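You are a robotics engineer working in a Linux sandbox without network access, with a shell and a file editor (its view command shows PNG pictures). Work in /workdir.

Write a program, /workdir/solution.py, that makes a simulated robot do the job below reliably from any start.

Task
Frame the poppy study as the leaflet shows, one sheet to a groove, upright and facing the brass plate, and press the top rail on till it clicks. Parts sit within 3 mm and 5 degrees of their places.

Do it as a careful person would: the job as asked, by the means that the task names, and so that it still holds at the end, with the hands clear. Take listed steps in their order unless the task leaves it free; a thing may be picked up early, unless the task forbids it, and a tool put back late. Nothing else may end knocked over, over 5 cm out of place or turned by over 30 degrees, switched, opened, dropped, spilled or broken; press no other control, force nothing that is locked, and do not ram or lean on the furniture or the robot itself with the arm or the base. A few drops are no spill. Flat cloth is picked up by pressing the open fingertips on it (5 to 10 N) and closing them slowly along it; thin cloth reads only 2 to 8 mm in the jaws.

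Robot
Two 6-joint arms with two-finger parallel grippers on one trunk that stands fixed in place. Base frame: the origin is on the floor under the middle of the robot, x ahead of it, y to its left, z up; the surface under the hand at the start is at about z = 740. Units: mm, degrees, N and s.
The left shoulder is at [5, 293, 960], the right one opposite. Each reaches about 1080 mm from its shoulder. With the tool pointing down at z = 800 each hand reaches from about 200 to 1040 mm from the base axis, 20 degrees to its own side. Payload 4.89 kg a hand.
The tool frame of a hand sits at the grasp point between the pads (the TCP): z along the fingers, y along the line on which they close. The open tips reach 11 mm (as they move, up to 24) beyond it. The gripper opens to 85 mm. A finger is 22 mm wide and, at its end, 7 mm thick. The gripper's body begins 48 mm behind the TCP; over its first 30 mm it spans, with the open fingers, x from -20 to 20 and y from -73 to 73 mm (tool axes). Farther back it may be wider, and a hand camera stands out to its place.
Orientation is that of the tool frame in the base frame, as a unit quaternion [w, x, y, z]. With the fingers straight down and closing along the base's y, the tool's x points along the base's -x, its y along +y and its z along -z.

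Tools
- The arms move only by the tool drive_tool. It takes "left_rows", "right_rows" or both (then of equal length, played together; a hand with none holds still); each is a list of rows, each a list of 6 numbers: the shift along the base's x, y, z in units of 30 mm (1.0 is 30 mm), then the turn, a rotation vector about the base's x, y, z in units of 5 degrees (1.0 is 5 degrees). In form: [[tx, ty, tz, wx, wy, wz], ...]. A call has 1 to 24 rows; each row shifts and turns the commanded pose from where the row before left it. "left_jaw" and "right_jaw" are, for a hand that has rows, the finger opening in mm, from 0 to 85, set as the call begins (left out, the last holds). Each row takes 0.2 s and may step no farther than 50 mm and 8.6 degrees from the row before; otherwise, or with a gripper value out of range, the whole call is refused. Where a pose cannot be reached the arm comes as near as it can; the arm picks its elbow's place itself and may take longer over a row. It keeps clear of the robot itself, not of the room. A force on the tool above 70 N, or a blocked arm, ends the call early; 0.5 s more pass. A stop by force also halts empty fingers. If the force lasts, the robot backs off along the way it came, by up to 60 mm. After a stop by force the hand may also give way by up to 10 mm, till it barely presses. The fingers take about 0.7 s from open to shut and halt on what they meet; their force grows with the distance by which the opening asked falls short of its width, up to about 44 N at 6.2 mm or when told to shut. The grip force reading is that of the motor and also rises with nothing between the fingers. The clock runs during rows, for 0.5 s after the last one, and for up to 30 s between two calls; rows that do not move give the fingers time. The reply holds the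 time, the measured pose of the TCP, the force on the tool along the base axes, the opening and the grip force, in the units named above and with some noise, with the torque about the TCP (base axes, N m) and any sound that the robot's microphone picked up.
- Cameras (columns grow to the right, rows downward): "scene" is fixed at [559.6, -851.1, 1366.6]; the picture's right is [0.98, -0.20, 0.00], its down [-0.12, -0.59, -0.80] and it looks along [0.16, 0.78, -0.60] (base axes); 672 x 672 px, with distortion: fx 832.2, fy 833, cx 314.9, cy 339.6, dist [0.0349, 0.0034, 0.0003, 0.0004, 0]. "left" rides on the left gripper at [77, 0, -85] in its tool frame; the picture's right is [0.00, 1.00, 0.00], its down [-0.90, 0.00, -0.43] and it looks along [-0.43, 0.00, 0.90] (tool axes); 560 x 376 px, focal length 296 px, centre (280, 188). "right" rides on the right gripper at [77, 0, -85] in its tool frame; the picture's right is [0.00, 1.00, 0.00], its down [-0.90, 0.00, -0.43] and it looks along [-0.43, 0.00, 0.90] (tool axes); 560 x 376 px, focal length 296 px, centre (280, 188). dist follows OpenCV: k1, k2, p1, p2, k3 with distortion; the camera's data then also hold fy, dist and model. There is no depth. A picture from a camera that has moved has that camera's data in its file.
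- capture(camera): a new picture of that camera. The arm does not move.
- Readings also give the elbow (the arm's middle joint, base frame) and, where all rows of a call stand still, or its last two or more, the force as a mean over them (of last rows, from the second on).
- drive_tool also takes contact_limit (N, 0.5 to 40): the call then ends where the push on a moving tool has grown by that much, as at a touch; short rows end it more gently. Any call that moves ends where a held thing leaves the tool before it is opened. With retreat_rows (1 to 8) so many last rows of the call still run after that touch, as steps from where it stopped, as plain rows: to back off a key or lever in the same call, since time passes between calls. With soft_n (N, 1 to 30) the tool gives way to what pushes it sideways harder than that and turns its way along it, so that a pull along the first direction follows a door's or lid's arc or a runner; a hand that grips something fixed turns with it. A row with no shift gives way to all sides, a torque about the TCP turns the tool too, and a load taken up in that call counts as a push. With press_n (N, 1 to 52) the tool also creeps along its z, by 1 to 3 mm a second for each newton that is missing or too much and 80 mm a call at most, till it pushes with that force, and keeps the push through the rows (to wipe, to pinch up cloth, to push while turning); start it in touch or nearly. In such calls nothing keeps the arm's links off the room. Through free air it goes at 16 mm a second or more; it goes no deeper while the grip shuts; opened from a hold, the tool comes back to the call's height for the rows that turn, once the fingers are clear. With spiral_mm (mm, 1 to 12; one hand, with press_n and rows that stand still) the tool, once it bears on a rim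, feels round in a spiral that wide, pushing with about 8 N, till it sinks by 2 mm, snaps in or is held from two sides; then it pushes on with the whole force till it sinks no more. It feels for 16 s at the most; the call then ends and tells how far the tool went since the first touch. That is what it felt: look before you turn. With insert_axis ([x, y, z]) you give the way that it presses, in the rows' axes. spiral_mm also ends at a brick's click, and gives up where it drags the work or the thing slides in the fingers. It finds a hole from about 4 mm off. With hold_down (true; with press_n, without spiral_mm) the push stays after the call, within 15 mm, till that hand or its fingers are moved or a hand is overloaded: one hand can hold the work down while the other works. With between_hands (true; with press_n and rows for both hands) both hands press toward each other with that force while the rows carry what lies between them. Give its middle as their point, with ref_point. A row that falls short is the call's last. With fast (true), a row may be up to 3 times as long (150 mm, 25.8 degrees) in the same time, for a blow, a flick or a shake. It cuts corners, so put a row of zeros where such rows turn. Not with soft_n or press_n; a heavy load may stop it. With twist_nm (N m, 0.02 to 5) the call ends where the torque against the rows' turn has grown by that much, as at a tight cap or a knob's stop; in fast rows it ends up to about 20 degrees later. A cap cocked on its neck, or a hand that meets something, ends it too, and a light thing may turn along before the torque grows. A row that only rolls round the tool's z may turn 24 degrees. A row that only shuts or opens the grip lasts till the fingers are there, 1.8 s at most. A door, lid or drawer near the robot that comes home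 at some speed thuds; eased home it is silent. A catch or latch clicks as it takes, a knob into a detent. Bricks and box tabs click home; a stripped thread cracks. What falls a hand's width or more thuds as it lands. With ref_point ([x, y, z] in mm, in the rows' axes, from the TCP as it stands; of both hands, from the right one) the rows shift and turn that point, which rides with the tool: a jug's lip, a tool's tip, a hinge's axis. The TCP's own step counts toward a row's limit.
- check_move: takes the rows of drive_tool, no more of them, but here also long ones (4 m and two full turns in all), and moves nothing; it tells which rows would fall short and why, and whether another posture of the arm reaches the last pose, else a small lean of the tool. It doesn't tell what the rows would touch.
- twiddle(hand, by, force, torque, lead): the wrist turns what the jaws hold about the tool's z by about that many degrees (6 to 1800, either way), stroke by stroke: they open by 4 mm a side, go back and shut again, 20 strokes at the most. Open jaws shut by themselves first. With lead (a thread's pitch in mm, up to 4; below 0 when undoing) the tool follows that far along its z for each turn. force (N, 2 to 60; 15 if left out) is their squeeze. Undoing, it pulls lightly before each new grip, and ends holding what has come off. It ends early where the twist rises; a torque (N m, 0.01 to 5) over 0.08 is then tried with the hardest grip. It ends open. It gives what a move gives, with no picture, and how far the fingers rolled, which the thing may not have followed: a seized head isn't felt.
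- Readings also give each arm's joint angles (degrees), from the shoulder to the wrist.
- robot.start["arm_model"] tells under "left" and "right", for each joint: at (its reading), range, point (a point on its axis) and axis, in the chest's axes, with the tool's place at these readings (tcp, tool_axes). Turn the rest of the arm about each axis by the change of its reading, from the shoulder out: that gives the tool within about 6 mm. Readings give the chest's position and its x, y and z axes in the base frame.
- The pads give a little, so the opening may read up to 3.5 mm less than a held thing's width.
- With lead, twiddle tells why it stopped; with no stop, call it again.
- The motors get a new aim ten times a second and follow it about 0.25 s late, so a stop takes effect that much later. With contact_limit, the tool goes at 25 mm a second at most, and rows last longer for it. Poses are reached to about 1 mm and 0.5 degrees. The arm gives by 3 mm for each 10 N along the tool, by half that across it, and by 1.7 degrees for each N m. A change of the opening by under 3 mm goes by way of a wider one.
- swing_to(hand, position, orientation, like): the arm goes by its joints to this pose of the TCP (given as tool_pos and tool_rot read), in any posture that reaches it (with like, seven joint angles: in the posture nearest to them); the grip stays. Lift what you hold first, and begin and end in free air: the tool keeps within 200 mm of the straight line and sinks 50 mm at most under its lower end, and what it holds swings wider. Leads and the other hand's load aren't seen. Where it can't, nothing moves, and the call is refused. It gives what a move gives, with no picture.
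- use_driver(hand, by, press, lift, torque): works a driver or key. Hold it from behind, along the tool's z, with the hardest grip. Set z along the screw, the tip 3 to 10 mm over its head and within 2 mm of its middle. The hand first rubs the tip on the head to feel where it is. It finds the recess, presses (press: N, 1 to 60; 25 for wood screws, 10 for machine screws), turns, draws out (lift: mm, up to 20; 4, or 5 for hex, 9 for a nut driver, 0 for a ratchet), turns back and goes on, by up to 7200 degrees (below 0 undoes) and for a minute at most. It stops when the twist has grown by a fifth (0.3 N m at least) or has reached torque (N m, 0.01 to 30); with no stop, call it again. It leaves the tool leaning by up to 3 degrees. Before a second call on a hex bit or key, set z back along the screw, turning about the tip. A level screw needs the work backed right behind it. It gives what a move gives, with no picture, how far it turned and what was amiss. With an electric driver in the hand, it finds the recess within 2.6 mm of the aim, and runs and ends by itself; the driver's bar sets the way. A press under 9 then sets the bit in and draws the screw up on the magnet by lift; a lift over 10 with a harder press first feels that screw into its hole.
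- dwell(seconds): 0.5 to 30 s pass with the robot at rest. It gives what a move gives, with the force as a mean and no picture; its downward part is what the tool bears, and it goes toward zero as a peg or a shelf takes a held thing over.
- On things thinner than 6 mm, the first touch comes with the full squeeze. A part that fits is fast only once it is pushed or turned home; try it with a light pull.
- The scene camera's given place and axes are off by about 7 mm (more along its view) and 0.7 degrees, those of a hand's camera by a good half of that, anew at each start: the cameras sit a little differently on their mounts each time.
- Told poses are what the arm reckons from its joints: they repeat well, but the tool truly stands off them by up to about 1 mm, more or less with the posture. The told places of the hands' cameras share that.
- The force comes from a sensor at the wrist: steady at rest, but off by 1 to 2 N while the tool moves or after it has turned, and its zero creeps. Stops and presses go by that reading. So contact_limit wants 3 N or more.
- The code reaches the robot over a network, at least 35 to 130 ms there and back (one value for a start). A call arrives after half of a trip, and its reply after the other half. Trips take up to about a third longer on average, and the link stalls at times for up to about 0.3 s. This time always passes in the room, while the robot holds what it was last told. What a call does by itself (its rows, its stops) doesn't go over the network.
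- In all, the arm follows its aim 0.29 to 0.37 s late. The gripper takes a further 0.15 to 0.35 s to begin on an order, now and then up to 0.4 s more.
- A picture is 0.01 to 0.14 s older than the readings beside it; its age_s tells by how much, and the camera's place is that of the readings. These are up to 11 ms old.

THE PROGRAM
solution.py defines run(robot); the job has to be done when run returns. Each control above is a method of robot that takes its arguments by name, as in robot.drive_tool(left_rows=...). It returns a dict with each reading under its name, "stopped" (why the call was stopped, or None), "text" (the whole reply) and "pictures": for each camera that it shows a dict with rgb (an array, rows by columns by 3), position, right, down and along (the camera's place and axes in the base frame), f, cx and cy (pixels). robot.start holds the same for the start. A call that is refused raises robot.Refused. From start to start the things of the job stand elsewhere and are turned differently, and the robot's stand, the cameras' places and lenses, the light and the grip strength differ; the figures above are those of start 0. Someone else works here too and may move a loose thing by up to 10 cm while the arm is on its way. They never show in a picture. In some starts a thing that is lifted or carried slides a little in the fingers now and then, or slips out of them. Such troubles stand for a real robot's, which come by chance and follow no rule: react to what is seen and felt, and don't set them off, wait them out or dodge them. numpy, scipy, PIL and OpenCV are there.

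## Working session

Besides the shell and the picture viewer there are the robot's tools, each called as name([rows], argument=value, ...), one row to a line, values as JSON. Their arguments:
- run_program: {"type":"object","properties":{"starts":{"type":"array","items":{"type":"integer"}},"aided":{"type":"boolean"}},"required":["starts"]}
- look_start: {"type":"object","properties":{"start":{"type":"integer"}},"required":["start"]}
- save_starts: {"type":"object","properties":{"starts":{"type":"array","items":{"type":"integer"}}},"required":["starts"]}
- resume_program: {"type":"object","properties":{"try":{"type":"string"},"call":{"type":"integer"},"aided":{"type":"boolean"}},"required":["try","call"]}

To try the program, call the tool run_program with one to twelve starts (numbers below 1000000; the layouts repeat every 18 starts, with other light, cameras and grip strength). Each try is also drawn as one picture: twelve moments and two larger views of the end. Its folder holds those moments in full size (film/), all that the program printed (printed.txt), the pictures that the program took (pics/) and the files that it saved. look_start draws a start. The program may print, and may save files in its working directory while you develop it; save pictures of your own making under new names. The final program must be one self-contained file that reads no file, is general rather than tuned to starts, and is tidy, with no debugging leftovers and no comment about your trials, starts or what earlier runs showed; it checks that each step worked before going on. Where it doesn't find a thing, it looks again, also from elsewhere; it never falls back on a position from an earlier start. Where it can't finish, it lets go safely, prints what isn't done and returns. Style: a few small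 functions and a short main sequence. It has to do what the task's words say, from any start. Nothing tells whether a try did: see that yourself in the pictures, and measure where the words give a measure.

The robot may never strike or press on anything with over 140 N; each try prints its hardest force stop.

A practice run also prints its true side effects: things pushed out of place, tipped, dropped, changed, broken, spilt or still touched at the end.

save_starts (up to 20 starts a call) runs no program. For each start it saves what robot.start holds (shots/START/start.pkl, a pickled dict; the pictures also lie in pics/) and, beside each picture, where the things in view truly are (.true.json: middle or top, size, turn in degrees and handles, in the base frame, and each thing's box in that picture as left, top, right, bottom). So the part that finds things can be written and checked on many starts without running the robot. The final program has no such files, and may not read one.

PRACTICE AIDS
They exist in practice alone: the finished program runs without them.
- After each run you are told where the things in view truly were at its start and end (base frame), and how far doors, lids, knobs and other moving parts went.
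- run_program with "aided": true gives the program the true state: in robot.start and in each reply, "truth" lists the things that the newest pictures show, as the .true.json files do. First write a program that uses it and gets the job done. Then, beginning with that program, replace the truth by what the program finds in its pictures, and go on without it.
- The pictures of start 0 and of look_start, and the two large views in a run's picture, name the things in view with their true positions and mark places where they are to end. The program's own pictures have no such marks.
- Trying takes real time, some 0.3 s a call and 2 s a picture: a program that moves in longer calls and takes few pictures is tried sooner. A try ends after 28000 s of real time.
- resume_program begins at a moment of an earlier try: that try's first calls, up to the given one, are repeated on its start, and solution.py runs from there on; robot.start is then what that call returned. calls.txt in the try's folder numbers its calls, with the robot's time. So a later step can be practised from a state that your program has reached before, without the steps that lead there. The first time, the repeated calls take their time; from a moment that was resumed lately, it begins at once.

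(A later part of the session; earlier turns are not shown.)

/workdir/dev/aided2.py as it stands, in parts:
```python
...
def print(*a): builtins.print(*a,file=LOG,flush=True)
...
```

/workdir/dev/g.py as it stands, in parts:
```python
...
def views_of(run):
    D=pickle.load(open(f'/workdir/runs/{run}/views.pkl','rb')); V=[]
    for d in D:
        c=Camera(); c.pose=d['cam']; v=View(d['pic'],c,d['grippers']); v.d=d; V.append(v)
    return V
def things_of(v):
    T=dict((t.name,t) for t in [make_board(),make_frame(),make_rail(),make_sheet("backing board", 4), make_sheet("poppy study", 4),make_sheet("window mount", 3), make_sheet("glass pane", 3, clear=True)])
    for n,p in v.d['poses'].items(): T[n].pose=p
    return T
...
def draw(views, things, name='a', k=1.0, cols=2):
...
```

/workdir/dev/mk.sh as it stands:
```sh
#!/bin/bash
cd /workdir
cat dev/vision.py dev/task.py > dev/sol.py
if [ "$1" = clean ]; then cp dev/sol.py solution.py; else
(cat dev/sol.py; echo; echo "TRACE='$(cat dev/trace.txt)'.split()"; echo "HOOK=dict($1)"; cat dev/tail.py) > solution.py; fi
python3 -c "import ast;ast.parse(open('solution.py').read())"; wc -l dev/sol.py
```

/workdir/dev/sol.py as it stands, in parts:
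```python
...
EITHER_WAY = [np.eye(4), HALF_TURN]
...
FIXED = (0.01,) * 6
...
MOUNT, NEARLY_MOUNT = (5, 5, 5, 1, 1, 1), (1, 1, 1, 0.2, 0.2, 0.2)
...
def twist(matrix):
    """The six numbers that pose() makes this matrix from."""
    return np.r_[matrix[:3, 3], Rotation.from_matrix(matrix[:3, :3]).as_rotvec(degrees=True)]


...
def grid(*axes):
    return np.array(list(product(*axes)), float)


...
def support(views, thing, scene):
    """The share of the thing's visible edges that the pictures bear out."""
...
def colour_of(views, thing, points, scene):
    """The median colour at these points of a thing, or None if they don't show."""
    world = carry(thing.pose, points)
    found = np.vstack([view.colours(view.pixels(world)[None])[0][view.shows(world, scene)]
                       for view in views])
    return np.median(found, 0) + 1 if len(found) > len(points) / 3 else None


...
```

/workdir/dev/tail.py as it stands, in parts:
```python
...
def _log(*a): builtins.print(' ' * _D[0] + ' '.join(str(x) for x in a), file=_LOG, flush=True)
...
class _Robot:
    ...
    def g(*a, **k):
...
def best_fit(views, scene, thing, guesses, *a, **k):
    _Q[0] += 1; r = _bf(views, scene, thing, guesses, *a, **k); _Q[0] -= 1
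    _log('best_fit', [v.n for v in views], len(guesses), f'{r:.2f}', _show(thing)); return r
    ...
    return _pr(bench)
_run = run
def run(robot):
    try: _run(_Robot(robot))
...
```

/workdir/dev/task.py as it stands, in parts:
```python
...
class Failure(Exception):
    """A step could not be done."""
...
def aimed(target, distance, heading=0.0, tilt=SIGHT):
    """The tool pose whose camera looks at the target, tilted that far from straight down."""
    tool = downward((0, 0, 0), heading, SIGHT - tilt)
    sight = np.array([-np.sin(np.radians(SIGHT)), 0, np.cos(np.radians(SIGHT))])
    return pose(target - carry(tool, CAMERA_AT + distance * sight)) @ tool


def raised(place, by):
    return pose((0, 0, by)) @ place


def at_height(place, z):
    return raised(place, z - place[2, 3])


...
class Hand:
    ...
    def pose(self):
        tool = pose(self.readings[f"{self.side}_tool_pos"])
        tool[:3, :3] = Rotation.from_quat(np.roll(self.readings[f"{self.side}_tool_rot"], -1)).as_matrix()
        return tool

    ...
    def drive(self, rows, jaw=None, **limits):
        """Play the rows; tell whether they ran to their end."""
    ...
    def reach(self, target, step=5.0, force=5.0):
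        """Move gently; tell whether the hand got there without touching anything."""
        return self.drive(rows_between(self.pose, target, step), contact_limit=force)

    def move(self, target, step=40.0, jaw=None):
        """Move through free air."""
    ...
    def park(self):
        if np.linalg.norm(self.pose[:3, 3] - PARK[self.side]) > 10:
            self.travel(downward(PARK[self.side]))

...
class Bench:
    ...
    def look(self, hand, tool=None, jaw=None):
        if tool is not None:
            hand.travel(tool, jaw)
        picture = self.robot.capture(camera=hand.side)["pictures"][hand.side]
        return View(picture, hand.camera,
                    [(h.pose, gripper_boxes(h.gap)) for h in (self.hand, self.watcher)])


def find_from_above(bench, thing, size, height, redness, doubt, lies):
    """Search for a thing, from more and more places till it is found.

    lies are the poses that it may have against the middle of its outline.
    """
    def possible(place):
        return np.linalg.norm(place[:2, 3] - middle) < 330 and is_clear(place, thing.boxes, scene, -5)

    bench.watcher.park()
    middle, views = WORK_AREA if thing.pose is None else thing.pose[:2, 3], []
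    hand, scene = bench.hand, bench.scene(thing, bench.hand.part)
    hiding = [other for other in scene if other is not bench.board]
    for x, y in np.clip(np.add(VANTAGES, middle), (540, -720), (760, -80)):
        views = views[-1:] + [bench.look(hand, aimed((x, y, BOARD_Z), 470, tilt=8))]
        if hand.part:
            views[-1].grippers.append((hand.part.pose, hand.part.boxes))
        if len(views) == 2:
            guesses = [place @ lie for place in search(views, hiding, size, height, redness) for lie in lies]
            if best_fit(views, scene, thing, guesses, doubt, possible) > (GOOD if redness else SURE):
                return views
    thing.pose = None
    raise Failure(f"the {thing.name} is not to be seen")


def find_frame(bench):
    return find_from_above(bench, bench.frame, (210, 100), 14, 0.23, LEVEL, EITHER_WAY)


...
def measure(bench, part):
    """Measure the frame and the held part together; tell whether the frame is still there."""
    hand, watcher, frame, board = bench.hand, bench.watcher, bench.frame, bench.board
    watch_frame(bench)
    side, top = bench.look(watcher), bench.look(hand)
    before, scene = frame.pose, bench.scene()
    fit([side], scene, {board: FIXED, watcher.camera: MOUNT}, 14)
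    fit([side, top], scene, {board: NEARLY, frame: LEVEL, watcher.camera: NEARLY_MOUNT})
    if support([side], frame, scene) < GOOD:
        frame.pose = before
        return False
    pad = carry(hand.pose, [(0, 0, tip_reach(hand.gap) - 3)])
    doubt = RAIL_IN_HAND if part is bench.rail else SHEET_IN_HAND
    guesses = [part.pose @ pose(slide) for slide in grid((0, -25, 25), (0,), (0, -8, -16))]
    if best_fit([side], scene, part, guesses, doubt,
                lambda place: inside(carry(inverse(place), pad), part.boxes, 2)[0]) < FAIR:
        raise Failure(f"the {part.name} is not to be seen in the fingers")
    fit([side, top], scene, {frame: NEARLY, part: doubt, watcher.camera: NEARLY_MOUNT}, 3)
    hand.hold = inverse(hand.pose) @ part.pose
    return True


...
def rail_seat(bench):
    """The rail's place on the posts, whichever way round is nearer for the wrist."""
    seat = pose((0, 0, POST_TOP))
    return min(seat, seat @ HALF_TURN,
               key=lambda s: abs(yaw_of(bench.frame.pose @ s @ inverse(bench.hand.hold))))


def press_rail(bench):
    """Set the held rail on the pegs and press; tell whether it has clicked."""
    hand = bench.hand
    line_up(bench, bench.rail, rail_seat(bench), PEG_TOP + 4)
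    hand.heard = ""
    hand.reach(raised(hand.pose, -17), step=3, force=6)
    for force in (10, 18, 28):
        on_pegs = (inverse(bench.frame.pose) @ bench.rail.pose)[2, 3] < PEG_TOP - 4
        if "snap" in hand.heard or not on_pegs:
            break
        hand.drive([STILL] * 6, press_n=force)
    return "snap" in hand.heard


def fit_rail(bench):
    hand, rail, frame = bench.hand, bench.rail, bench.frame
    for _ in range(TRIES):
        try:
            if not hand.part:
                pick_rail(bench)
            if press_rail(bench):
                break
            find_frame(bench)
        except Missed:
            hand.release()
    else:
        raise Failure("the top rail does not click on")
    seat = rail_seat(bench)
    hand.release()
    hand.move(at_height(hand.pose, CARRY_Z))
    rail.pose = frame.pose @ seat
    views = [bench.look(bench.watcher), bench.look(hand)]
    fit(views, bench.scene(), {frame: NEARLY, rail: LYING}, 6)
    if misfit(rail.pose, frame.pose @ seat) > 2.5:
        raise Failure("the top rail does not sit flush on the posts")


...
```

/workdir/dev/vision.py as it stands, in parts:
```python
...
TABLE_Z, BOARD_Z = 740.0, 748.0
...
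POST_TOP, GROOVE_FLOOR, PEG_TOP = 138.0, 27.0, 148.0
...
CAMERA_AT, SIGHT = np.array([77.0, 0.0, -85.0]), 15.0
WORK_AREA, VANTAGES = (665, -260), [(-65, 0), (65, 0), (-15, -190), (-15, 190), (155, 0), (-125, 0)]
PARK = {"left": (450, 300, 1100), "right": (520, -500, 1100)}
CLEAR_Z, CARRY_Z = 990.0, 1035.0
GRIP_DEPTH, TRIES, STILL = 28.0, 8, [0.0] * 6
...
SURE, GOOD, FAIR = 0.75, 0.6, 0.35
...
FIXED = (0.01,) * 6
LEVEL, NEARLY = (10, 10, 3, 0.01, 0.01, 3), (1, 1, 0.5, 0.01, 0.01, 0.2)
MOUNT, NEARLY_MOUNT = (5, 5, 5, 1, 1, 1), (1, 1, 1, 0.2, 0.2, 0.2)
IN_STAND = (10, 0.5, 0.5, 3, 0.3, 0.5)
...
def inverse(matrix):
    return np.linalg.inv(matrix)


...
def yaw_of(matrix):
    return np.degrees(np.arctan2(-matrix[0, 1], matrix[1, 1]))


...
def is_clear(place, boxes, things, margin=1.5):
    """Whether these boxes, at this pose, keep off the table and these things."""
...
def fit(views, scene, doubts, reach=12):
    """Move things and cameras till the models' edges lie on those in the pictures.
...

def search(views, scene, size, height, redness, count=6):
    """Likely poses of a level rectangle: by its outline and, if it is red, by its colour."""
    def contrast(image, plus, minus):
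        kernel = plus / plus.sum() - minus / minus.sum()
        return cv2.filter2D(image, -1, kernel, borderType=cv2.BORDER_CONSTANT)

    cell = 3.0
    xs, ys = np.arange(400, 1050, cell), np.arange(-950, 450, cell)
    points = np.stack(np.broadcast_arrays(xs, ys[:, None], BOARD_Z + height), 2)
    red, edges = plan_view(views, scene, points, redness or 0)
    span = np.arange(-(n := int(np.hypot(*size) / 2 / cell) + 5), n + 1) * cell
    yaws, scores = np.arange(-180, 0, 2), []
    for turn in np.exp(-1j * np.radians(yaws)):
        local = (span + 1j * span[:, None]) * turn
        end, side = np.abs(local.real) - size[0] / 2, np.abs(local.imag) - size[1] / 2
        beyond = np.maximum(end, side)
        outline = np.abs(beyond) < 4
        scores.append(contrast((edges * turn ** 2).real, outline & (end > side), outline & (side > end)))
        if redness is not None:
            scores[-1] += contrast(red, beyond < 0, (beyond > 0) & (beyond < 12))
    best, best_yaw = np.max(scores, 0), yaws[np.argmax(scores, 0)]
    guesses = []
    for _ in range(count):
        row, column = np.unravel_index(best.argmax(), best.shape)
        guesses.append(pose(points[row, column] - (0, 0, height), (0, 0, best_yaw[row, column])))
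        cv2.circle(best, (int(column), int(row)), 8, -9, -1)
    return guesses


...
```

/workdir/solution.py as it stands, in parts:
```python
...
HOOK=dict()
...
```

View /workdir/v/a.png

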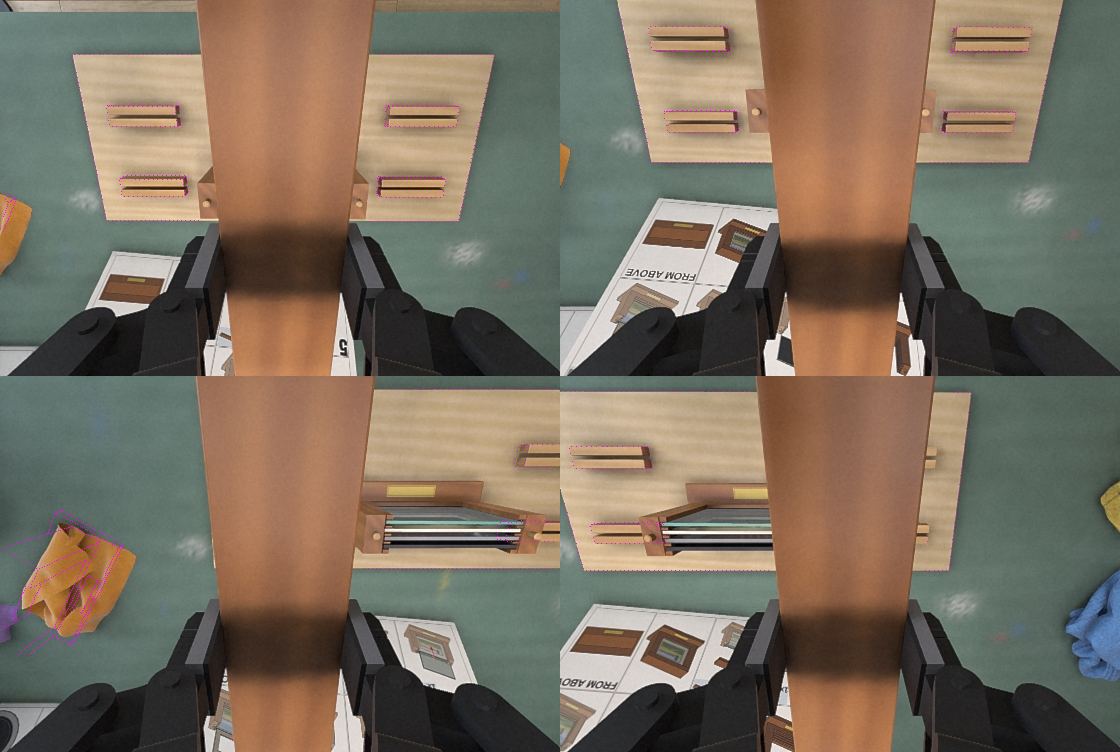

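```bash
cd /workdir && python3 - <<'EOF'
v=open('dev/vision.py').read()
v=v.replace('''def search(views, scene, size, height, redness, count=6):
    """Likely poses of a level rectangle: by its outline and, if it is red, by its colour."""''','''def search(views, scene, middle, size, height, redness, count=6):
    """Likely poses of a level rectangle near the middle: by its outline and, if it is red, its colour."""''')
v=v.replace('''    guesses = []
    for _ in range(count):
''','''    best[np.linalg.norm(points[..., :2] - middle, axis=2) > SEARCH_RADIUS] = -9
    guesses = []
    for _ in range(count):
''')
v=v.replace('''WORK_AREA, VANTAGES = (665, -260), [(-65, 0), (65, 0), (-15, -190), (-15, 190), (155, 0), (-125, 0)]
''','''WORK_AREA, SEARCH_RADIUS = (665, -260), 350.0
VANTAGES = [(-65, 0), (65, 0), (-15, -190), (-15, 190), (155, 0), (-125, 0)]
''')
v=v.replace('''LEVEL, NEARLY = (10, 10, 3, 0.01, 0.01, 3), (1, 1, 0.5, 0.01, 0.01, 0.2)
''','''LEVEL, ON_BOARD = (10, 10, 3, 0.01, 0.01, 3), (10, 10, 0.1, 0.01, 0.01, 3)
NEARLY = (1, 1, 0.1, 0.01, 0.01, 0.2)
''')
open('dev/vision.py','w').write(v)
s=open('dev/task.py').read()
a=s.index('def find_from_above('); b=s.index('def find_frame(')
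s=s[:a]+'''def find_from_above(bench, thing, size, height, redness, doubt, lies):
    """Search for a thing, from more and more places till it is found.

    lies are the poses that it may have against the middle of its outline.
    """
    def possible(place):
        return is_clear(raised(place, 8), thing.boxes, scene, -5)

    bench.watcher.park()
    hand, scene, views = bench.hand, bench.scene(thing, bench.hand.part), []
    hiding = [other for other in scene if other is not bench.board]
    middle = WORK_AREA if thing.pose is None else thing.pose[:2, 3]
    last = [] if thing.pose is None else [pose((*middle, BOARD_Z), (0, 0, yaw_of(thing.pose)))]
    for x, y in np.clip(np.add(VANTAGES, middle), (540, -720), (760, -80)):
        views = views[-1:] + [bench.look(hand, aimed((x, y, BOARD_Z), 470, tilt=8))]
        if hand.part:
            views[-1].grippers.append((hand.part.pose, hand.part.boxes))
        if len(views) == 2:
            places = search(views, hiding, middle, size, height, redness) + last
            guesses = [place @ lie for place in places for lie in lies]
            if best_fit(views, scene, thing, guesses, doubt, possible) > (GOOD if redness else SURE):
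                return views
    thing.pose = None
    raise Failure(f"the {thing.name} is not to be seen")


'''+s[b:]
s=s.replace('''    fit([side, top], scene, {board: NEARLY, frame: LEVEL, watcher.camera: NEARLY_MOUNT})
''','''    frame.pose = at_height(frame.pose, board.pose[2, 3])
    fit([side, top], scene, {board: NEARLY, frame: ON_BOARD, watcher.camera: NEARLY_MOUNT})
''')
a=s.index('def press_rail('); b=s.index('def fit_rail(')
s=s[:a]+'''def press_rail(bench):
    """Set the held rail on the pegs and press; tell whether it has clicked."""
    def over_pegs():
        return (inverse(bench.frame.pose) @ bench.rail.pose)[2, 3] - PEG_TOP

    hand = bench.hand
    line_up(bench, bench.rail, rail_seat(bench), PEG_TOP + 4)
    hand.heard = ""
    hand.reach(raised(hand.pose, -17), step=3, force=6)
    if over_pegs() > -4:
        hand.drive([STILL] * 3, press_n=10, spiral_mm=4)
    for force in (10, 18, 28):
        if "snap" in hand.heard or over_pegs() > -4:
            break
        hand.drive([STILL] * 6, press_n=force)
    return "snap" in hand.heard


'''+s[b:]
open('dev/task.py','w').write(s)
t=open('dev/tail.py').read()
t=t.replace("_run = run\n","""_lu = line_up
def line_up(bench, part, seat, gate):
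    _lu(bench, part, seat, gate)
    if HOOK.get('railoff') and part is bench.rail and 'off' not in _done:
        _done.add('off'); a = time.time() * 1000 % 6.283; d = HOOK['railoff'] * np.array([np.cos(a), np.sin(a), 0]); _log('HOOK off', d)
        bench.hand.move(pose(d) @ bench.hand.pose)
_run = run
""")
open('dev/tail.py','w').write(t)
EOF
dev/mk.sh "railoff=2.2"
```

```text
1005 dev/sol.py
```

run_program(starts=[42,43,44,45,50,52], aided=true)

```text
start 42: the program ran to its end; ended at 107 s after 58 calls; force stops 0; side effects: none; picture: runs/028_start42/film.png
truly, at the start (base frame, mm): box frame middle [721.0, -234.0, 822.0], turned -88.0 degrees; glass pane middle [629.0, -32.0, 803.0], turned -88.0 degrees; window mount middle [756.0, -438.0, 803.0], turned -88.0 degrees; poppy study middle [642.0, -442.0, 803.0], turned -88.0 degrees; backing board middle [739.0, -29.0, 803.0], turned -88.0 degrees; top rail middle [552.0, -164.0, 757.0], turned -102.0 degrees; framing board middle [681.0, -236.0, 753.0], turned -88.0 degrees; frame leaflet middle [961.0, -299.0, 873.0], turned -86.0 degrees
truly, at the end (base frame, mm): box frame middle [721.0, -234.0, 822.0], turned -88.0 degrees; glass pane middle [629.0, -32.0, 803.0], turned -88.0 degrees; window mount middle [756.0, -438.0, 803.0], turned -88.0 degrees; poppy study middle [642.0, -442.0, 803.0], turned -88.0 degrees; backing board middle [739.0, -30.0, 803.0], turned -88.0 degrees; top rail middle [552.0, -164.0, 757.0], turned -102.0 degrees; framing board middle [681.0, -236.0, 753.0], turned -88.0 degrees; frame leaflet middle [961.0, -299.0, 873.0], turned -86.0 degrees
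Stopped: the backing board cannot be lined up with the frame. Not fitted: backing board, poppy study, window mount, glass pane, top rail.

start 43: the program ran to its end; ended at 273 s after 166 calls; force stops 0; side effects: none; picture: runs/028_start43/film.png
truly, at the start (base frame, mm): box frame middle [772.0, -250.0, 822.0], turned -90.0 degrees; glass pane middle [687.0, -45.0, 803.0], turned -90.0 degrees; window mount middle [801.0, -455.0, 803.0], turned -90.0 degrees; poppy study middle [687.0, -455.0, 803.0], turned -90.0 degrees; backing board middle [797.0, -45.0, 803.0], turned -90.0 degrees; top rail middle [612.0, -182.0, 757.0], turned -70.0 degrees; framing board middle [732.0, -250.0, 753.0], turned -90.0 degrees
truly, at the end (base frame, mm): box frame middle [772.0, -250.0, 822.0], turned -90.0 degrees; glass pane middle [758.0, -251.0, 830.0], turned -90.0 degrees; window mount middle [768.0, -251.0, 830.0], turned -90.0 degrees; poppy study middle [776.0, -251.0, 830.0], turned -90.0 degrees; top rail middle [772.0, -250.0, 896.0], turned 90.0 degrees; framing board middle [732.0, -250.0, 753.0], turned -90.0 degrees; frame leaflet middle [1017.0, -295.0, 873.0], turned -99.0 degrees
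The study is framed and the top rail has clicked on.

start 44: the program ran to its end; ended at 311 s after 189 calls; force stops 0; side effects: none; picture: runs/028_start44/film.png
truly, at the start (base frame, mm): box frame middle [724.0, -307.0, 822.0], turned -90.0 degrees; glass pane middle [638.0, -103.0, 803.0], turned -90.0 degrees; window mount middle [755.0, -512.0, 803.0], turned -90.0 degrees; poppy study middle [641.0, -513.0, 803.0], turned -90.0 degrees; backing board middle [748.0, -102.0, 803.0], turned -90.0 degrees; top rail middle [563.0, -326.0, 757.0], turned -78.0 degrees; framing board middle [684.0, -308.0, 753.0], turned -90.0 degrees
truly, at the end (base frame, mm): box frame middle [724.0, -307.0, 822.0], turned -90.0 degrees; glass pane middle [711.0, -308.0, 830.0], turned -90.0 degrees; window mount middle [721.0, -308.0, 830.0], turned -90.0 degrees; poppy study middle [729.0, -307.0, 830.0], turned -90.0 degrees; top rail middle [724.0, -307.0, 896.0], turned -90.0 degrees; framing board middle [684.0, -308.0, 753.0], turned -90.0 degrees; frame leaflet middle [1004.0, -244.0, 873.0], turned -108.0 degrees
The study is framed and the top rail has clicked on.

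start 45: the program ran to its end; ended at 279 s after 166 calls; force stops 0; side effects: none; picture: runs/028_start45/film.png
truly, at the start (base frame, mm): box frame middle [797.0, -268.0, 822.0], turned 90.0 degrees; glass pane middle [648.0, -51.0, 803.0], turned -90.0 degrees; window mount middle [763.0, -461.0, 803.0], turned -90.0 degrees; poppy study middle [649.0, -461.0, 803.0], turned -90.0 degrees; backing board middle [758.0, -51.0, 803.0], turned -90.0 degrees; top rail middle [579.0, -196.0, 757.0], turned 100.0 degrees; framing board middle [693.0, -256.0, 753.0], turned -90.0 degrees
truly, at the end (base frame, mm): box frame middle [798.0, -268.0, 822.0], turned 90.0 degrees; backing board middle [784.0, -268.0, 830.0], turned 90.0 degrees; top rail middle [798.0, -268.0, 896.0], turned 90.0 degrees; frame leaflet middle [989.0, -252.0, 873.0], turned -89.0 degrees; framing board middle [693.0, -256.0, 753.0], turned -90.0 degrees; yellow painting shirt middle [671.0, 385.0, 764.0], its own corners (two of the hem, then the upper outer ends) [[647.0, 412.0, 741.0], [634.0, 364.0, 742.0], [696.0, 294.0, 741.0], [576.0, 463.0, 743.0]], the middle of its top edge [674.0, 426.0, 741.0], 25% lying open
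The study is framed and the top rail has clicked on.

start 50: the program ran to its end; ended at 394 s after 242 calls; force stops 0; side effects: none; picture: runs/028_start50/film.png
truly, at the start (base frame, mm): box frame middle [722.0, -200.0, 822.0], turned -90.0 degrees; glass pane middle [637.0, 5.0, 803.0], turned -90.0 degrees; window mount middle [751.0, -405.0, 803.0], turned -90.0 degrees; poppy study middle [637.0, -405.0, 803.0], turned -90.0 degrees; backing board middle [747.0, 5.0, 803.0], turned -90.0 degrees; top rail middle [574.0, -221.0, 757.0], turned 57.0 degrees; framing board middle [682.0, -200.0, 753.0], turned -90.0 degrees
truly, at the end (base frame, mm): box frame middle [722.0, -200.0, 822.0], turned -90.0 degrees; glass pane middle [640.0, 5.0, 803.0], turned -90.0 degrees; window mount middle [727.0, -200.0, 830.0], turned 90.0 degrees; poppy study middle [717.0, -200.0, 830.0], turned 90.0 degrees; backing board middle [709.0, -200.0, 830.0], turned 90.0 degrees; top rail middle [574.0, -221.0, 757.0], turned 57.0 degrees; framing board middle [682.0, -200.0, 753.0], turned -90.0 degrees; yellow painting shirt middle [671.0, 435.0, 764.0], its own corners (two of the hem, then the upper outer ends) [[647.0, 462.0, 741.0], [634.0, 414.0, 742.0], [696.0, 344.0, 741.0], [576.0, 513.0, 743.0]], the middle of its top edge [674.0, 476.0, 741.0], 25% lying open
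Stopped: the glass pane does not go into its groove. Not fitted: glass pane, top rail.

start 52: the program ran to its end; ended at 342 s after 199 calls; force stops 0; side effects: none; picture: runs/028_start52/film.png
truly, at the start (base frame, mm): box frame middle [725.0, -235.0, 822.0], turned -88.0 degrees; glass pane middle [634.0, -32.0, 803.0], turned -88.0 degrees; window mount middle [759.0, -439.0, 803.0], turned -88.0 degrees; poppy study middle [645.0, -442.0, 803.0], turned -88.0 degrees; backing board middle [744.0, -29.0, 803.0], turned -88.0 degrees; top rail middle [605.0, -238.0, 757.0], turned -88.0 degrees; framing board middle [685.0, -236.0, 753.0], turned -88.0 degrees
truly, at the end (base frame, mm): box frame middle [725.0, -235.0, 822.0], turned -89.0 degrees; glass pane middle [710.0, -235.0, 830.0], turned -89.0 degrees; window mount middle [720.0, -236.0, 830.0], turned -88.0 degrees; poppy study middle [729.0, -235.0, 830.0], turned -88.0 degrees; top rail middle [725.0, -235.0, 896.0], turned -89.0 degrees; framing board middle [685.0, -236.0, 753.0], turned -88.0 degrees; frame leaflet middle [976.0, -179.0, 873.0], turned -79.0 degrees; yellow painting shirt middle [671.0, 385.0, 764.0], its own corners (two of the hem, then the upper outer ends) [[647.0, 412.0, 741.0], [634.0, 364.0, 742.0], [696.0, 294.0, 741.0], [576.0, 463.0, 743.0]], the middle of its top edge [674.0, 426.0, 741.0], 25% lying open
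The study is framed and the top rail has clicked on.
```

```bash
cd /workdir && grep "fit\|support\|!!" runs/028_start42/log.txt | grep -v "sheet mid" | head -32 | cut -c1-150; echo; grep "fit\|support\|!!" runs/028_start50/log.txt | grep -v "sheet mid" | head -12 | cut -c1-150;  grep "best_fit.*box\|!!\|STOP" runs/028_start50/log.txt | cut -c1-150 | head -20; for s in 43 44 45 52; do grep -A5 "HOOK off" runs/028_start$s/log.txt | grep -v "\* " | cut -c1-330; done
```

```text
 best_fit [0, 1] 12 0.77 framing board mid[ 677.48 -236.63  751.38] yaw -88.05 tilt[-0.  0.]
 best_fit [2, 3] 12 0.89 box frame mid[ 717.91 -235.2   812.42] yaw -88.10 tilt[-0. -0.]
 fit [2, 3, 4, 5, 6, 7] framing board mid[ 681.46 -235.14  756.38] yaw -88.19 tilt[-0.  0.] [0.75 0.81 0.7  0.7  0.52 0.76]
 fit [2, 3, 4, 5, 6, 7] box frame mid[ 721.56 -233.6   817.22] yaw -88.22 tilt[0. 0.] [0.95 0.85 0.86 0.91 0.9  0.95]
 fit [2, 3, 4, 5, 6, 7] cam [ 1.98  2.56 -3.98 -0.31 -0.06  0.12]
 fit [2, 3, 4, 5, 6, 7] framing board mid[ 681.47 -235.14  756.51] yaw -88.19 tilt[0. 0.] [0.75 0.81 0.7  0.71 0.52 0.75]
 fit [2, 3, 4, 5, 6, 7] box frame mid[ 721.57 -233.6   817.33] yaw -88.21 tilt[0. 0.] [0.95 0.85 0.86 0.91 0.9  0.95]
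 fit [2, 3, 4, 5, 6, 7] cam [ 1.99  2.68 -4.08 -0.3  -0.06  0.12]
 support [2] box frame 0.95
 support [3] box frame 0.85
 support [6] box frame 0.90
 support [7] box frame 0.95
  fit [8, 9] framing board mid[ 681.08 -235.32  756.51] yaw -88.21 tilt[0. 0.] [0.52 0.74]
  best_fit [8, 9] 9 0.98 backing board mid[739.95 -27.87 802.89] yaw -88.39 tilt[ 0.1  -0.04]
    fit [10] framing board mid[ 681.08 -235.32  756.51] yaw -88.21 tilt[0. 0.] [0.8]
    fit [10] cam [-5.48  2.9  -0.46 -0.6  -0.92 -0.23]
    fit [10, 11] framing board mid[ 680.9  -235.21  756.48] yaw -88.21 tilt[0. 0.] [0.72 0.49]
    fit [10, 11] box frame mid[ 721.24 -226.6   816.56] yaw -88.26 tilt[ 0. -0.] [0.6  0.71]
    fit [10, 11] cam [-7.3   2.72 -0.07 -0.68 -1.02 -0.36]
    support [10] box frame 0.60
   best_fit [12, 13] 14 0.87 box frame mid[ 721.56 -233.63  817.24] yaw -88.21 tilt[0. 0.]
    fit [14] framing board mid[ 680.9  -235.21  756.48] yaw -88.21 tilt[0. 0.] [0.73]
    fit [14] cam [-8.8   2.59  0.17 -0.72 -0.84 -0.18]
    fit [14, 15] framing board mid[ 681.21 -235.33  756.45] yaw -88.28 tilt[0. 0.] [0.67 0.49]
    fit [14, 15] box frame mid[ 721.74 -233.25  816.52] yaw -88.22 tilt[ 0. -0.] [0.58 0.85]
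    fit [14, 15] cam [-11.89   2.95   1.74  -0.9   -1.16  -0.37]
    support [14] box frame 0.58
   best_fit [16, 17] 14 0.88 box frame mid[ 721.52 -233.64  817.06] yaw -88.22 tilt[0. 0.]
    fit [18] framing board mid[ 681.21 -235.33  756.45] yaw -88.28 tilt[0. 0.] [0.74]
    fit [18] cam [-10.05   2.59   0.69  -0.72  -0.79  -0.05]
    fit [18, 19] framing board mid[ 681.16 -235.38  756.42] yaw -88.29 tilt[0. 0.] [0.72 0.5 ]
    fit [18, 19] box frame mid[ 721.62 -232.97  816.49] yaw -88.22 tilt[ 0. -0.] [0.57 0.87]

 best_fit [0, 1] 12 0.85 framing board mid[ 677.02 -200.7   761.81] yaw -90.14 tilt[-0. -0.]
 best_fit [2, 3] 12 0.86 box frame mid[ 717.61 -200.16  822.29] yaw 89.92 tilt[0. 0.]
 fit [2, 3, 4, 5, 6, 7] framing board mid[ 682.53 -201.04  756.8 ] yaw -89.90 tilt[-0. -0.] [0.87 0.87 0.74 0.82 0.89 0.91]
 fit [2, 3, 4, 5, 6, 7] box frame mid[ 722.62 -200.65  817.89] yaw 90.08 tilt[-0.  0.] [0.92 0.83 0.89 0.92 0.81 0.79]
 fit [2, 3, 4, 5, 6, 7] cam [-1.93  1.47  6.32 -0.29  0.21 -0.2 ]
 fit [2, 3, 4, 5, 6, 7] framing board mid[ 682.53 -201.03  756.7 ] yaw -89.90 tilt[-0. -0.] [0.87 0.87 0.74 0.82 0.88 0.91]
 fit [2, 3, 4, 5, 6, 7] box frame mid[ 722.61 -200.65  817.8 ] yaw 90.08 tilt[-0.  0.] [0.92 0.83 0.89 0.92 0.81 0.79]
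 fit [2, 3, 4, 5, 6, 7] cam [-1.94  1.39  6.39 -0.29  0.21 -0.2 ]
 support [2] box frame 0.92
 support [3] box frame 0.83
 support [6] box frame 0.81
 support [7] box frame 0.79
 best_fit [2, 3] 12 0.86 box frame mid[ 717.61 -200.16  822.29] yaw 89.92 tilt[0. 0.]
  #42 71.1 r [709.0, -198.8, 908.9] 90.3 F [0.2, 0.1, 1.2] gap 0.0 14.5 {'contact_limit': 4} STOP  the force on the tool changed by as much as  
  #69 119.2 r [718.0, -199.1, 908.6] 90.4 F [0.4, 0.3, 1.6] gap 0.0 14.0 {'contact_limit': 4} STOP  the force on the tool changed by as much as  
  #96 167.3 r [727.0, -198.8, 908.8] 90.3 F [0.3, -0.1, 1.0] gap 0.0 14.4 {'contact_limit': 4} STOP  the force on the tool changed by as much as  
 best_fit [36, 37] 14 0.96 box frame mid[ 722.62 -200.49  817.68] yaw -89.95 tilt[0. 0.]
  #135 231.7 r [709.0, -201.8, 991.1] -90.2 F [0.0, 0.7, 0.4] gap 2.7 19.0 {'contact_limit': 4} STOP  the force on the tool changed by as much as  
 best_fit [42, 43] 14 0.96 box frame mid[ 722.8  -200.6   817.41] yaw -89.93 tilt[ 0. -0.]
  #151 255.0 r [708.8, -201.7, 991.0] -89.8 F [-0.1, -0.3, 1.1] gap 2.7 19.8 {'contact_limit': 4} STOP  the force on the tool changed by as much as  
 best_fit [48, 49] 14 0.97 box frame mid[ 722.64 -200.74  817.42] yaw -89.93 tilt[ 0. -0.]
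  #167 278.5 r [709.5, -200.7, 990.9] -90.1 F [0.0, 0.0, 0.6] gap 2.7 19.4 {'contact_limit': 4} STOP  the force on the tool changed by as much as  
 best_fit [54, 55] 14 0.97 box frame mid[ 722.6  -200.65  817.55] yaw -89.90 tilt[ 0. -0.]
  #183 302.2 r [708.6, -201.5, 991.2] -89.8 F [0.1, 0.1, 0.3] gap 2.7 19.2 {'contact_limit': 4} STOP  the force on the tool changed by as much as  
 best_fit [60, 61] 14 0.93 box frame mid[ 722.49 -200.68  817.64] yaw -89.91 tilt[ 0. -0.]
  #199 325.4 r [709.7, -200.6, 991.2] -90.1 F [0.5, 0.2, 0.5] gap 2.7 19.4 {'contact_limit': 4} STOP  the force on the tool changed by as much as  
 best_fit [66, 67] 14 0.96 box frame mid[ 722.62 -200.51  818.08] yaw -89.95 tilt[ 0. -0.]
  #215 349.0 r [709.0, -201.7, 991.1] -90.2 F [0.0, -0.3, 0.8] gap 2.7 19.2 {'contact_limit': 4} STOP  the force on the tool changed by as much as  
 best_fit [72, 73] 14 0.98 box frame mid[ 722.67 -200.7   817.53] yaw -89.92 tilt[ 0. -0.]
  #231 372.4 r [708.6, -201.6, 991.8] -90.2 F [-0.2, 0.4, -0.2] gap 2.7 19.7 {'contact_limit': 4} STOP  the force on the tool changed by as much as  
 best_fit [78, 79] 14 0.95 box frame mid[ 722.67 -200.63  817.67] yaw -89.92 tilt[0. 0.]
 !! frame_sheet Failure('the glass pane does not go into its groove')
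  HOOK off [-2.12  0.59  0.  ]
  #158 260.4 r [772.1, -251.8, 923.6] 90.0 F [0.0, 0.9, -1.9] gap 44.0 27.4   
  #159 261.9 r [772.2, -251.4, 917.8] 90.0 F [-0.2, -0.2, -0.6] gap 44.0 27.9 {'contact_limit': 6} STOP  the force on the tool changed by as much as  
  HOOK off [ 0.34 -2.17  0.  ]
  #181 296.0 r [725.5, -311.6, 921.8] -89.7 F [-0.1, -0.1, -0.9] gap 44.0 26.8   
  #182 297.4 r [725.4, -311.6, 918.5] -89.7 F [0.6, 0.5, 0.1] gap 44.0 26.8 {'contact_limit': 6} STOP  the force on the tool changed by as much as  
  #183 302.6 r [724.3, -308.1, 908.5] -89.6 F [1.0, 0.4, 0.3] gap 44.0 26.7 {'press_n': 10, 'spiral_mm': 4} STOP  it sank and bears again, or is held from two ['the right tool went since the first touch: [-1.2, 3.5, -10.3]', 'heard: snap']
  HOOK off [ 2.02 -0.88  0.  ]
  #158 265.6 r [798.4, -269.9, 923.6] -89.9 F [-1.3, -0.2, -1.4] gap 44.0 26.4   
  #159 267.1 r [798.3, -270.1, 919.4] -89.9 F [0.9, -0.7, 1.3] gap 44.0 27.1 {'contact_limit': 6} STOP  the force on the tool changed by as much as  
  #160 271.1 r [797.8, -268.2, 909.3] -90.2 F [0.3, -0.1, 1.5] gap 44.0 26.7 {'press_n': 10, 'spiral_mm': 4} STOP  it sank and bears again, or is held from two ['the right tool went since the first touch: [-0.6, 1.5, -10.0]', 'heard: snap']
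  HOOK off [-1.69 -1.41  0.  ]
  #191 326.0 r [725.1, -238.7, 927.3] -88.5 F [-0.2, 0.8, -1.2] gap 43.9 35.5   
  #192 327.4 r [725.2, -238.8, 923.5] -88.5 F [-0.1, -0.2, 0.6] gap 43.9 35.5 {'contact_limit': 6} STOP  the force on the tool changed by as much as  
  #193 332.8 r [725.0, -235.5, 913.5] -88.7 F [0.8, -1.1, 1.1] gap 43.9 36.0 {'press_n': 10, 'spiral_mm': 4} STOP  it sank and bears again, or is held from two ['the right tool went since the first touch: [-0.1, 3.2, -9.9]', 'heard: snap']
```

```bash
cd /workdir && python3 - <<'EOF'
exec(open('/workdir/dev/g.py').read())
V=views_of('028_start42')
T=things_of(V[10])
draw([V[10]],list(T.values()),k=2.4,cols=1)
print(V[10].d['truth'])
EOF
```

```text
{'box frame': ([721.0, -234.0, 822.0], -88.0, 0, [748.0, 896.0]), 'glass pane': ([629.0, -32.0, 803.0], -88.0, 0, [748.0, 858.0]), 'window mount': ([756.0, -438.0, 803.0], -88.0, 4, [748.0, 858.0]), 'poppy study': ([642.0, -442.0, 803.0], -88.0, 0, [748.0, 858.0]), 'backing board': ([735.0, -234.0, 982.0], -88.0, 0, [927.0, 1037.0]), 'top rail': ([552.0, -164.0, 757.0], -102.0, 0, [748.0, 767.0]), 'framing board': ([681.0, -236.0, 753.0], -88.0, 0, [740.0, 766.0]), 'frame leaflet': ([961.0, -299.0, 873.0], -86.0, 0, [740.0, 1005.0])}
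```

View /workdir/v/a.png

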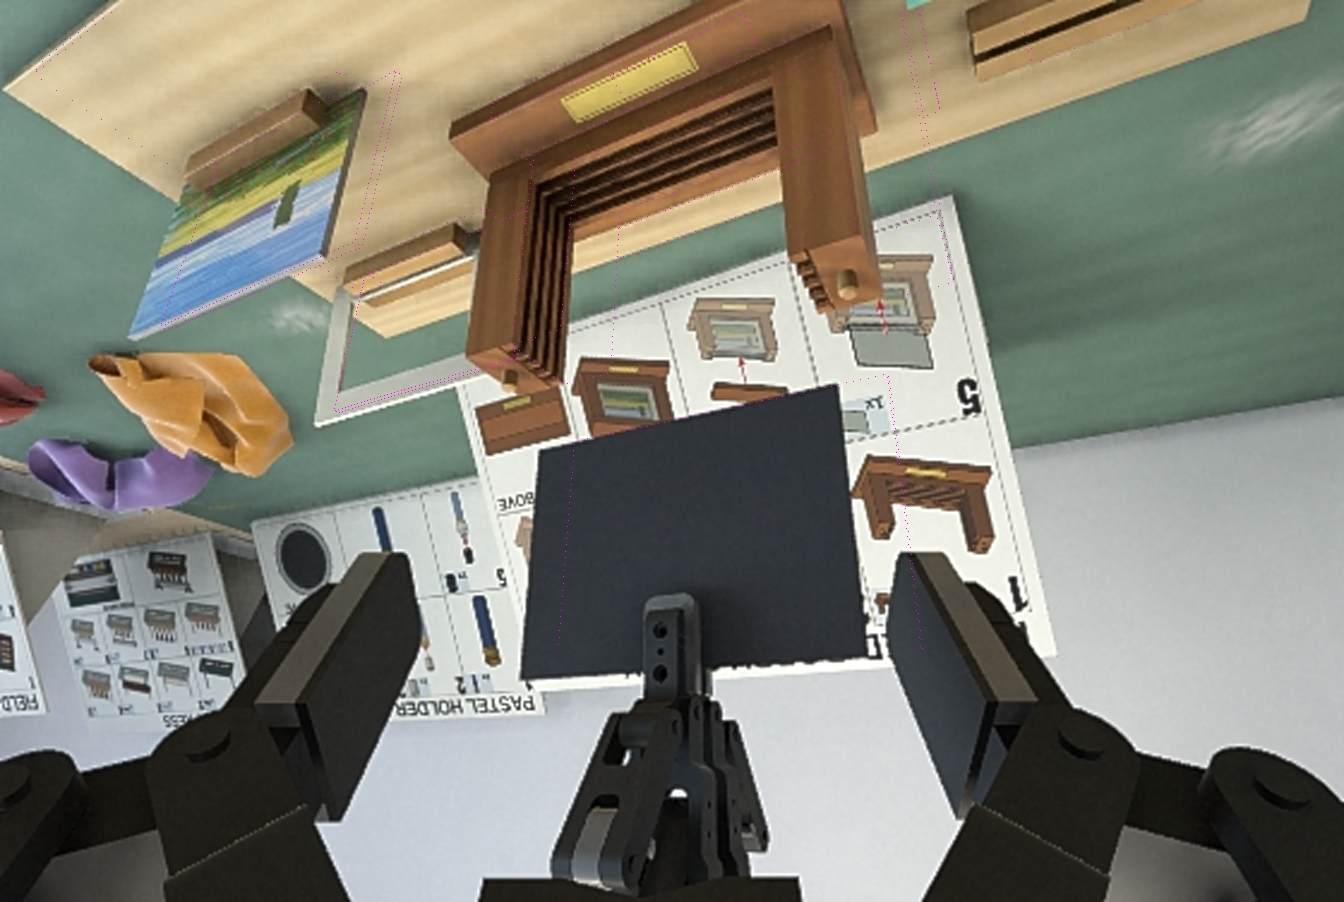

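```bash
cd /workdir && cat > dev/t6.py <<'EOF'
exec(open('/workdir/dev/g.py').read())
import glob, os, time
from multiprocessing import Pool
def calibrate(view, scene, things, reach=6):
    tried = []
    for turn in grid((-1.3, 0, 1.3), (-1.3, 0, 1.3), (0,)):
        view.camera.pose = pose(turn=turn)
        fit([view], scene, {**dict.fromkeys(things, FIXED), view.camera: MOUNT}, reach)
        tried.append((sum(support([view], thing, scene) for thing in things), view.camera.pose))
    view.camera.pose = max(tried, key=lambda r: r[0])[1]
def one(run):
    try: V = views_of(run)
    except Exception: return ''
    if len(V) < 12: return ''
    T0 = things_of(V[7]); out = []; cams = []; fr = []; sup = []; pl = []
    f = T0['box frame']
    pts = grid(np.linspace(-28, 28, 15), (-40, -36, -32), (14.6,))
    p0 = f.pose
    for w in EITHER_WAY:
        f.pose = p0 @ w; c = colour_of(V[2:8], f, pts, [f]); pl.append(np.log(c[1] / c[0]) if c is not None else np.nan); pl.append(np.log(c[1]))
    f.pose = p0
    for k, v in enumerate(V[:-2]):
        if v.d['hand'] != 'left': continue
        T = things_of(v); b, f = T['framing board'], T['box frame']
        if np.linalg.norm(f.pose[:2, 3] - p0[:2, 3]) > 12: continue
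        f.pose, b.pose = p0, T0['framing board'].pose
        if T['backing board'].pose is None: f.boxes = np.vstack([f.boxes, T['backing board'].boxes + (0, 13.5, 27)])
        scene = [t for t in T.values() if t.pose is not None]
        calibrate(v, scene, [b, f])
        fit([v, V[k + 1]], scene, {b: NEARLY, f: ON_BOARD, v.camera: NEARLY_MOUNT}, 6)
        cams.append(twist(v.camera.pose)); fr.append(twist(inverse(p0) @ f.pose)[[0, 1, 5]]); sup.append([support([v], f, scene), support([v], b, scene)])
    if not cams: return ''
    return f'{run} plate{np.array(pl)} n{len(cams)} cam{np.median(cams, 0).round(1)} sd{np.std(cams, 0)[:3].max():.1f} frame{np.abs(fr).max(0)} sup{np.min(sup, 0)}'
runs = [os.path.basename(r) for p in ('009', '010', '027', '028') for r in sorted(glob.glob(f'/workdir/runs/{p}_*'))]
with Pool(os.cpu_count()) as P:
    for r in P.map(one, runs):
        if r: print(r)
EOF
nproc; time OMP_NUM_THREADS=1 python3 dev/t6.py
```

```text
2
009_start18 plate[-0.12  5.1  -0.32  4.57] n12 cam[-1.2  3.7 -9.8  0.4  0.   0.1] sd0.3 frame[0.34 0.34 0.05] sup[0.95 0.95]
009_start19 plate[-0.12  4.87 -0.33  4.32] n10 cam[-2.4 -0.7  5.7 -0.   0.  -0.1] sd0.4 frame[0.67 0.18 0.07] sup[0.78 0.89]
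009_start20 plate[-0.14  5.08 -0.34  4.62] n10 cam[ 0.1 -2.6 -8.6  0.1  0.2  0. ] sd0.3 frame[0.32 0.41 0.06] sup[0.86 0.89]
009_start22 plate[-0.13  4.8  -0.33  4.24] n10 cam[ 4.3  0.9  0.7 -0.3  0.2  0.1] sd0.2 frame[0.15 0.24 0.07] sup[0.87 0.93]
009_start23 plate[-0.05  5.16 -0.22  4.66] n16 cam[ 3.2  1.1  0.4  0.1  0.1 -0.2] sd0.8 frame[0.58 0.6  0.18] sup[0.96 0.16]
009_start24 plate[-0.11  5.14 -0.3   4.6 ] n10 cam[-0.3  0.6 -0.9 -0.4  0.1 -0.4] sd0.2 frame[0.2  0.35 0.09] sup[0.83 0.87]
010_start21 plate[-0.13  5.07 -0.33  4.56] n2 cam[-2.3  1.5 11.7  0.3  0.1  0.3] sd0.1 frame[0.34 0.06 0.  ] sup[0.86 0.89]
010_start25 plate[-0.09  5.15 -0.29  4.61] n10 cam[ 2.8  1.1  3.7  0.1 -0.1 -0.3] sd0.2 frame[0.39 0.25 0.12] sup[0.82 0.88]
010_start26 plate[-0.12  5.12 -0.34  4.6 ] n12 cam[ 3.5 -0.5 -0.9  0.5  0.5 -0.3] sd0.2 frame[0.39 0.3  0.05] sup[0.83 0.9 ]
010_start27 plate[-0.16  5.08 -0.36  4.63] n10 cam[-2.1  3.1  3.3  0.1 -0.1 -0.1] sd0.3 frame[0.53 0.77 0.05] sup[0.9  0.49]
010_start28 plate[-0.12  5.1  -0.31  4.6 ] n10 cam[ 2.   4.2 -5.6 -0.3  0.   0.1] sd0.3 frame[0.21 0.58 0.17] sup[0.83 0.85]
010_start29 plate[-0.12  4.8  -0.31  4.34] n14 cam[ 2.5 -0.2 -6.1 -0.  -0.2  0.2] sd0.7 frame[0.2  0.36 0.06] sup[0.91 0.22]
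010_start30 plate[-0.14  5.21 -0.35  4.73] n10 cam[-1.2  2.6  1.8  0.1  0.1 -0.2] sd0.2 frame[0.42 0.27 0.2 ] sup[0.79 0.86]
010_start31 plate[-0.13  5.1  -0.36  4.58] n10 cam[-0.9 -0.5  3.   0.4  0.2  0.1] sd0.3 frame[0.26 0.14 0.03] sup[0.9  0.96]
010_start32 plate[-0.1   5.25 -0.3   4.74] n10 cam[ 3.4  2.   2.6 -0.1  0.5 -0.6] sd0.2 frame[0.19 0.29 0.03] sup[0.9  0.98]
010_start33 plate[-0.12  5.1  -0.32  4.6 ] n16 cam[ 2.   1.3 -3.2  0.4  0.1  0.3] sd1.0 frame[0.6  0.46 0.34] sup[0.83 0.88]
010_start34 plate[-0.12  5.02 -0.31  4.47] n12 cam[ 3.  -2.  -3.9  0.3  0.3 -0.3] sd0.4 frame[0.35 0.15 0.12] sup[0.83 0.89]
010_start35 plate[-0.09  5.16 -0.28  4.66] n10 cam[  2.7   3.6 -11.1   0.6   0.1   0.4] sd1.0 frame[0.3  0.33 0.08] sup[0.92 0.19]
027_start46 plate[-0.16  5.13 -0.36  4.64] n12 cam[-0.7  3.4 -0.3 -0.3 -0.1 -0.2] sd0.5 frame[0.31 0.76 0.09] sup[0.86 0.91]
027_start47 plate[-0.13  5.   -0.33  4.52] n12 cam[-3.7  2.8 -1.2  0.2 -0.1  0.3] sd0.6 frame[0.26 0.32 0.08] sup[0.91 0.22]
027_start48 plate[-0.1   5.38 -0.3   4.89] n10 cam[ 0.3  1.2  1.9 -0.5 -0.2  0.2] sd0.3 frame[0.13 0.35 0.06] sup[0.9  0.94]
027_start49 plate[-0.09  5.19 -0.27  4.62] n10 cam[ 2.3  1.3  2.9  0.2  0.  -0.3] sd0.2 frame[0.34 0.64 0.04] sup[0.88 0.97]
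027_start50 plate[-0.14  5.18 -0.34  4.7 ] n10 cam[-5.7  5.4  3.7  0.3  0.2  0.2] sd0.3 frame[0.4  0.42 0.06] sup[0.81 0.86]
027_start51 plate[-0.09  5.11 -0.29  4.61] n10 cam[-2.7 -5.   9.6  0.3  0.2  0.3] sd0.3 frame[0.22 0.29 0.04] sup[0.86 0.92]
027_start53 plate[-0.05  5.24 -0.23  4.75] n10 cam[ 1.5  2.8  2.   0.1 -0.4 -0.5] sd0.5 frame[0.18 0.22 0.18] sup[0.87 0.16]
028_start42 plate[-0.15  5.01 -0.34  4.51] n3 cam[ 4.1  4.6 -9.   0.1  0.2  0.1] sd0.1 frame[0.26 0.2  0.03] sup[0.94 0.92]
028_start43 plate[-0.13  5.07 -0.32  4.56] n10 cam[ 1.4  1.7 -0.  -0.3  0.2  0.1] sd0.4 frame[0.36 0.36 0.05] sup[0.9  0.97]
028_start44 plate[-0.09  5.15 -0.29  4.64] n10 cam[-3.6  2.7 -2.   0.1  0.6 -0.2] sd0.2 frame[0.25 0.38 0.08] sup[0.84 0.88]
028_start45 plate[-0.1   5.26 -0.29  4.75] n10 cam[-2.4  3.6 -6.1 -0.2 -0.1 -0.1] sd0.4 frame[0.58 0.7  0.19] sup[0.93 0.54]
028_start50 plate[-0.34  4.69 -0.14  5.17] n22 cam[-5.8  5.3  3.3  0.2  0.2  0.2] sd0.3 frame[0.51 0.48 0.05] sup[0.84 0.88]
028_start52 plate[-0.11  5.36 -0.29  4.84] n10 cam[-2.3  5.1 -2.1  0.3 -0.2  0.4] sd0.2 frame[0.42 0.24 0.07] sup[0.87 0.89]
real	1m15.214s
user	2m12.139s
sys	0m1.552s
```

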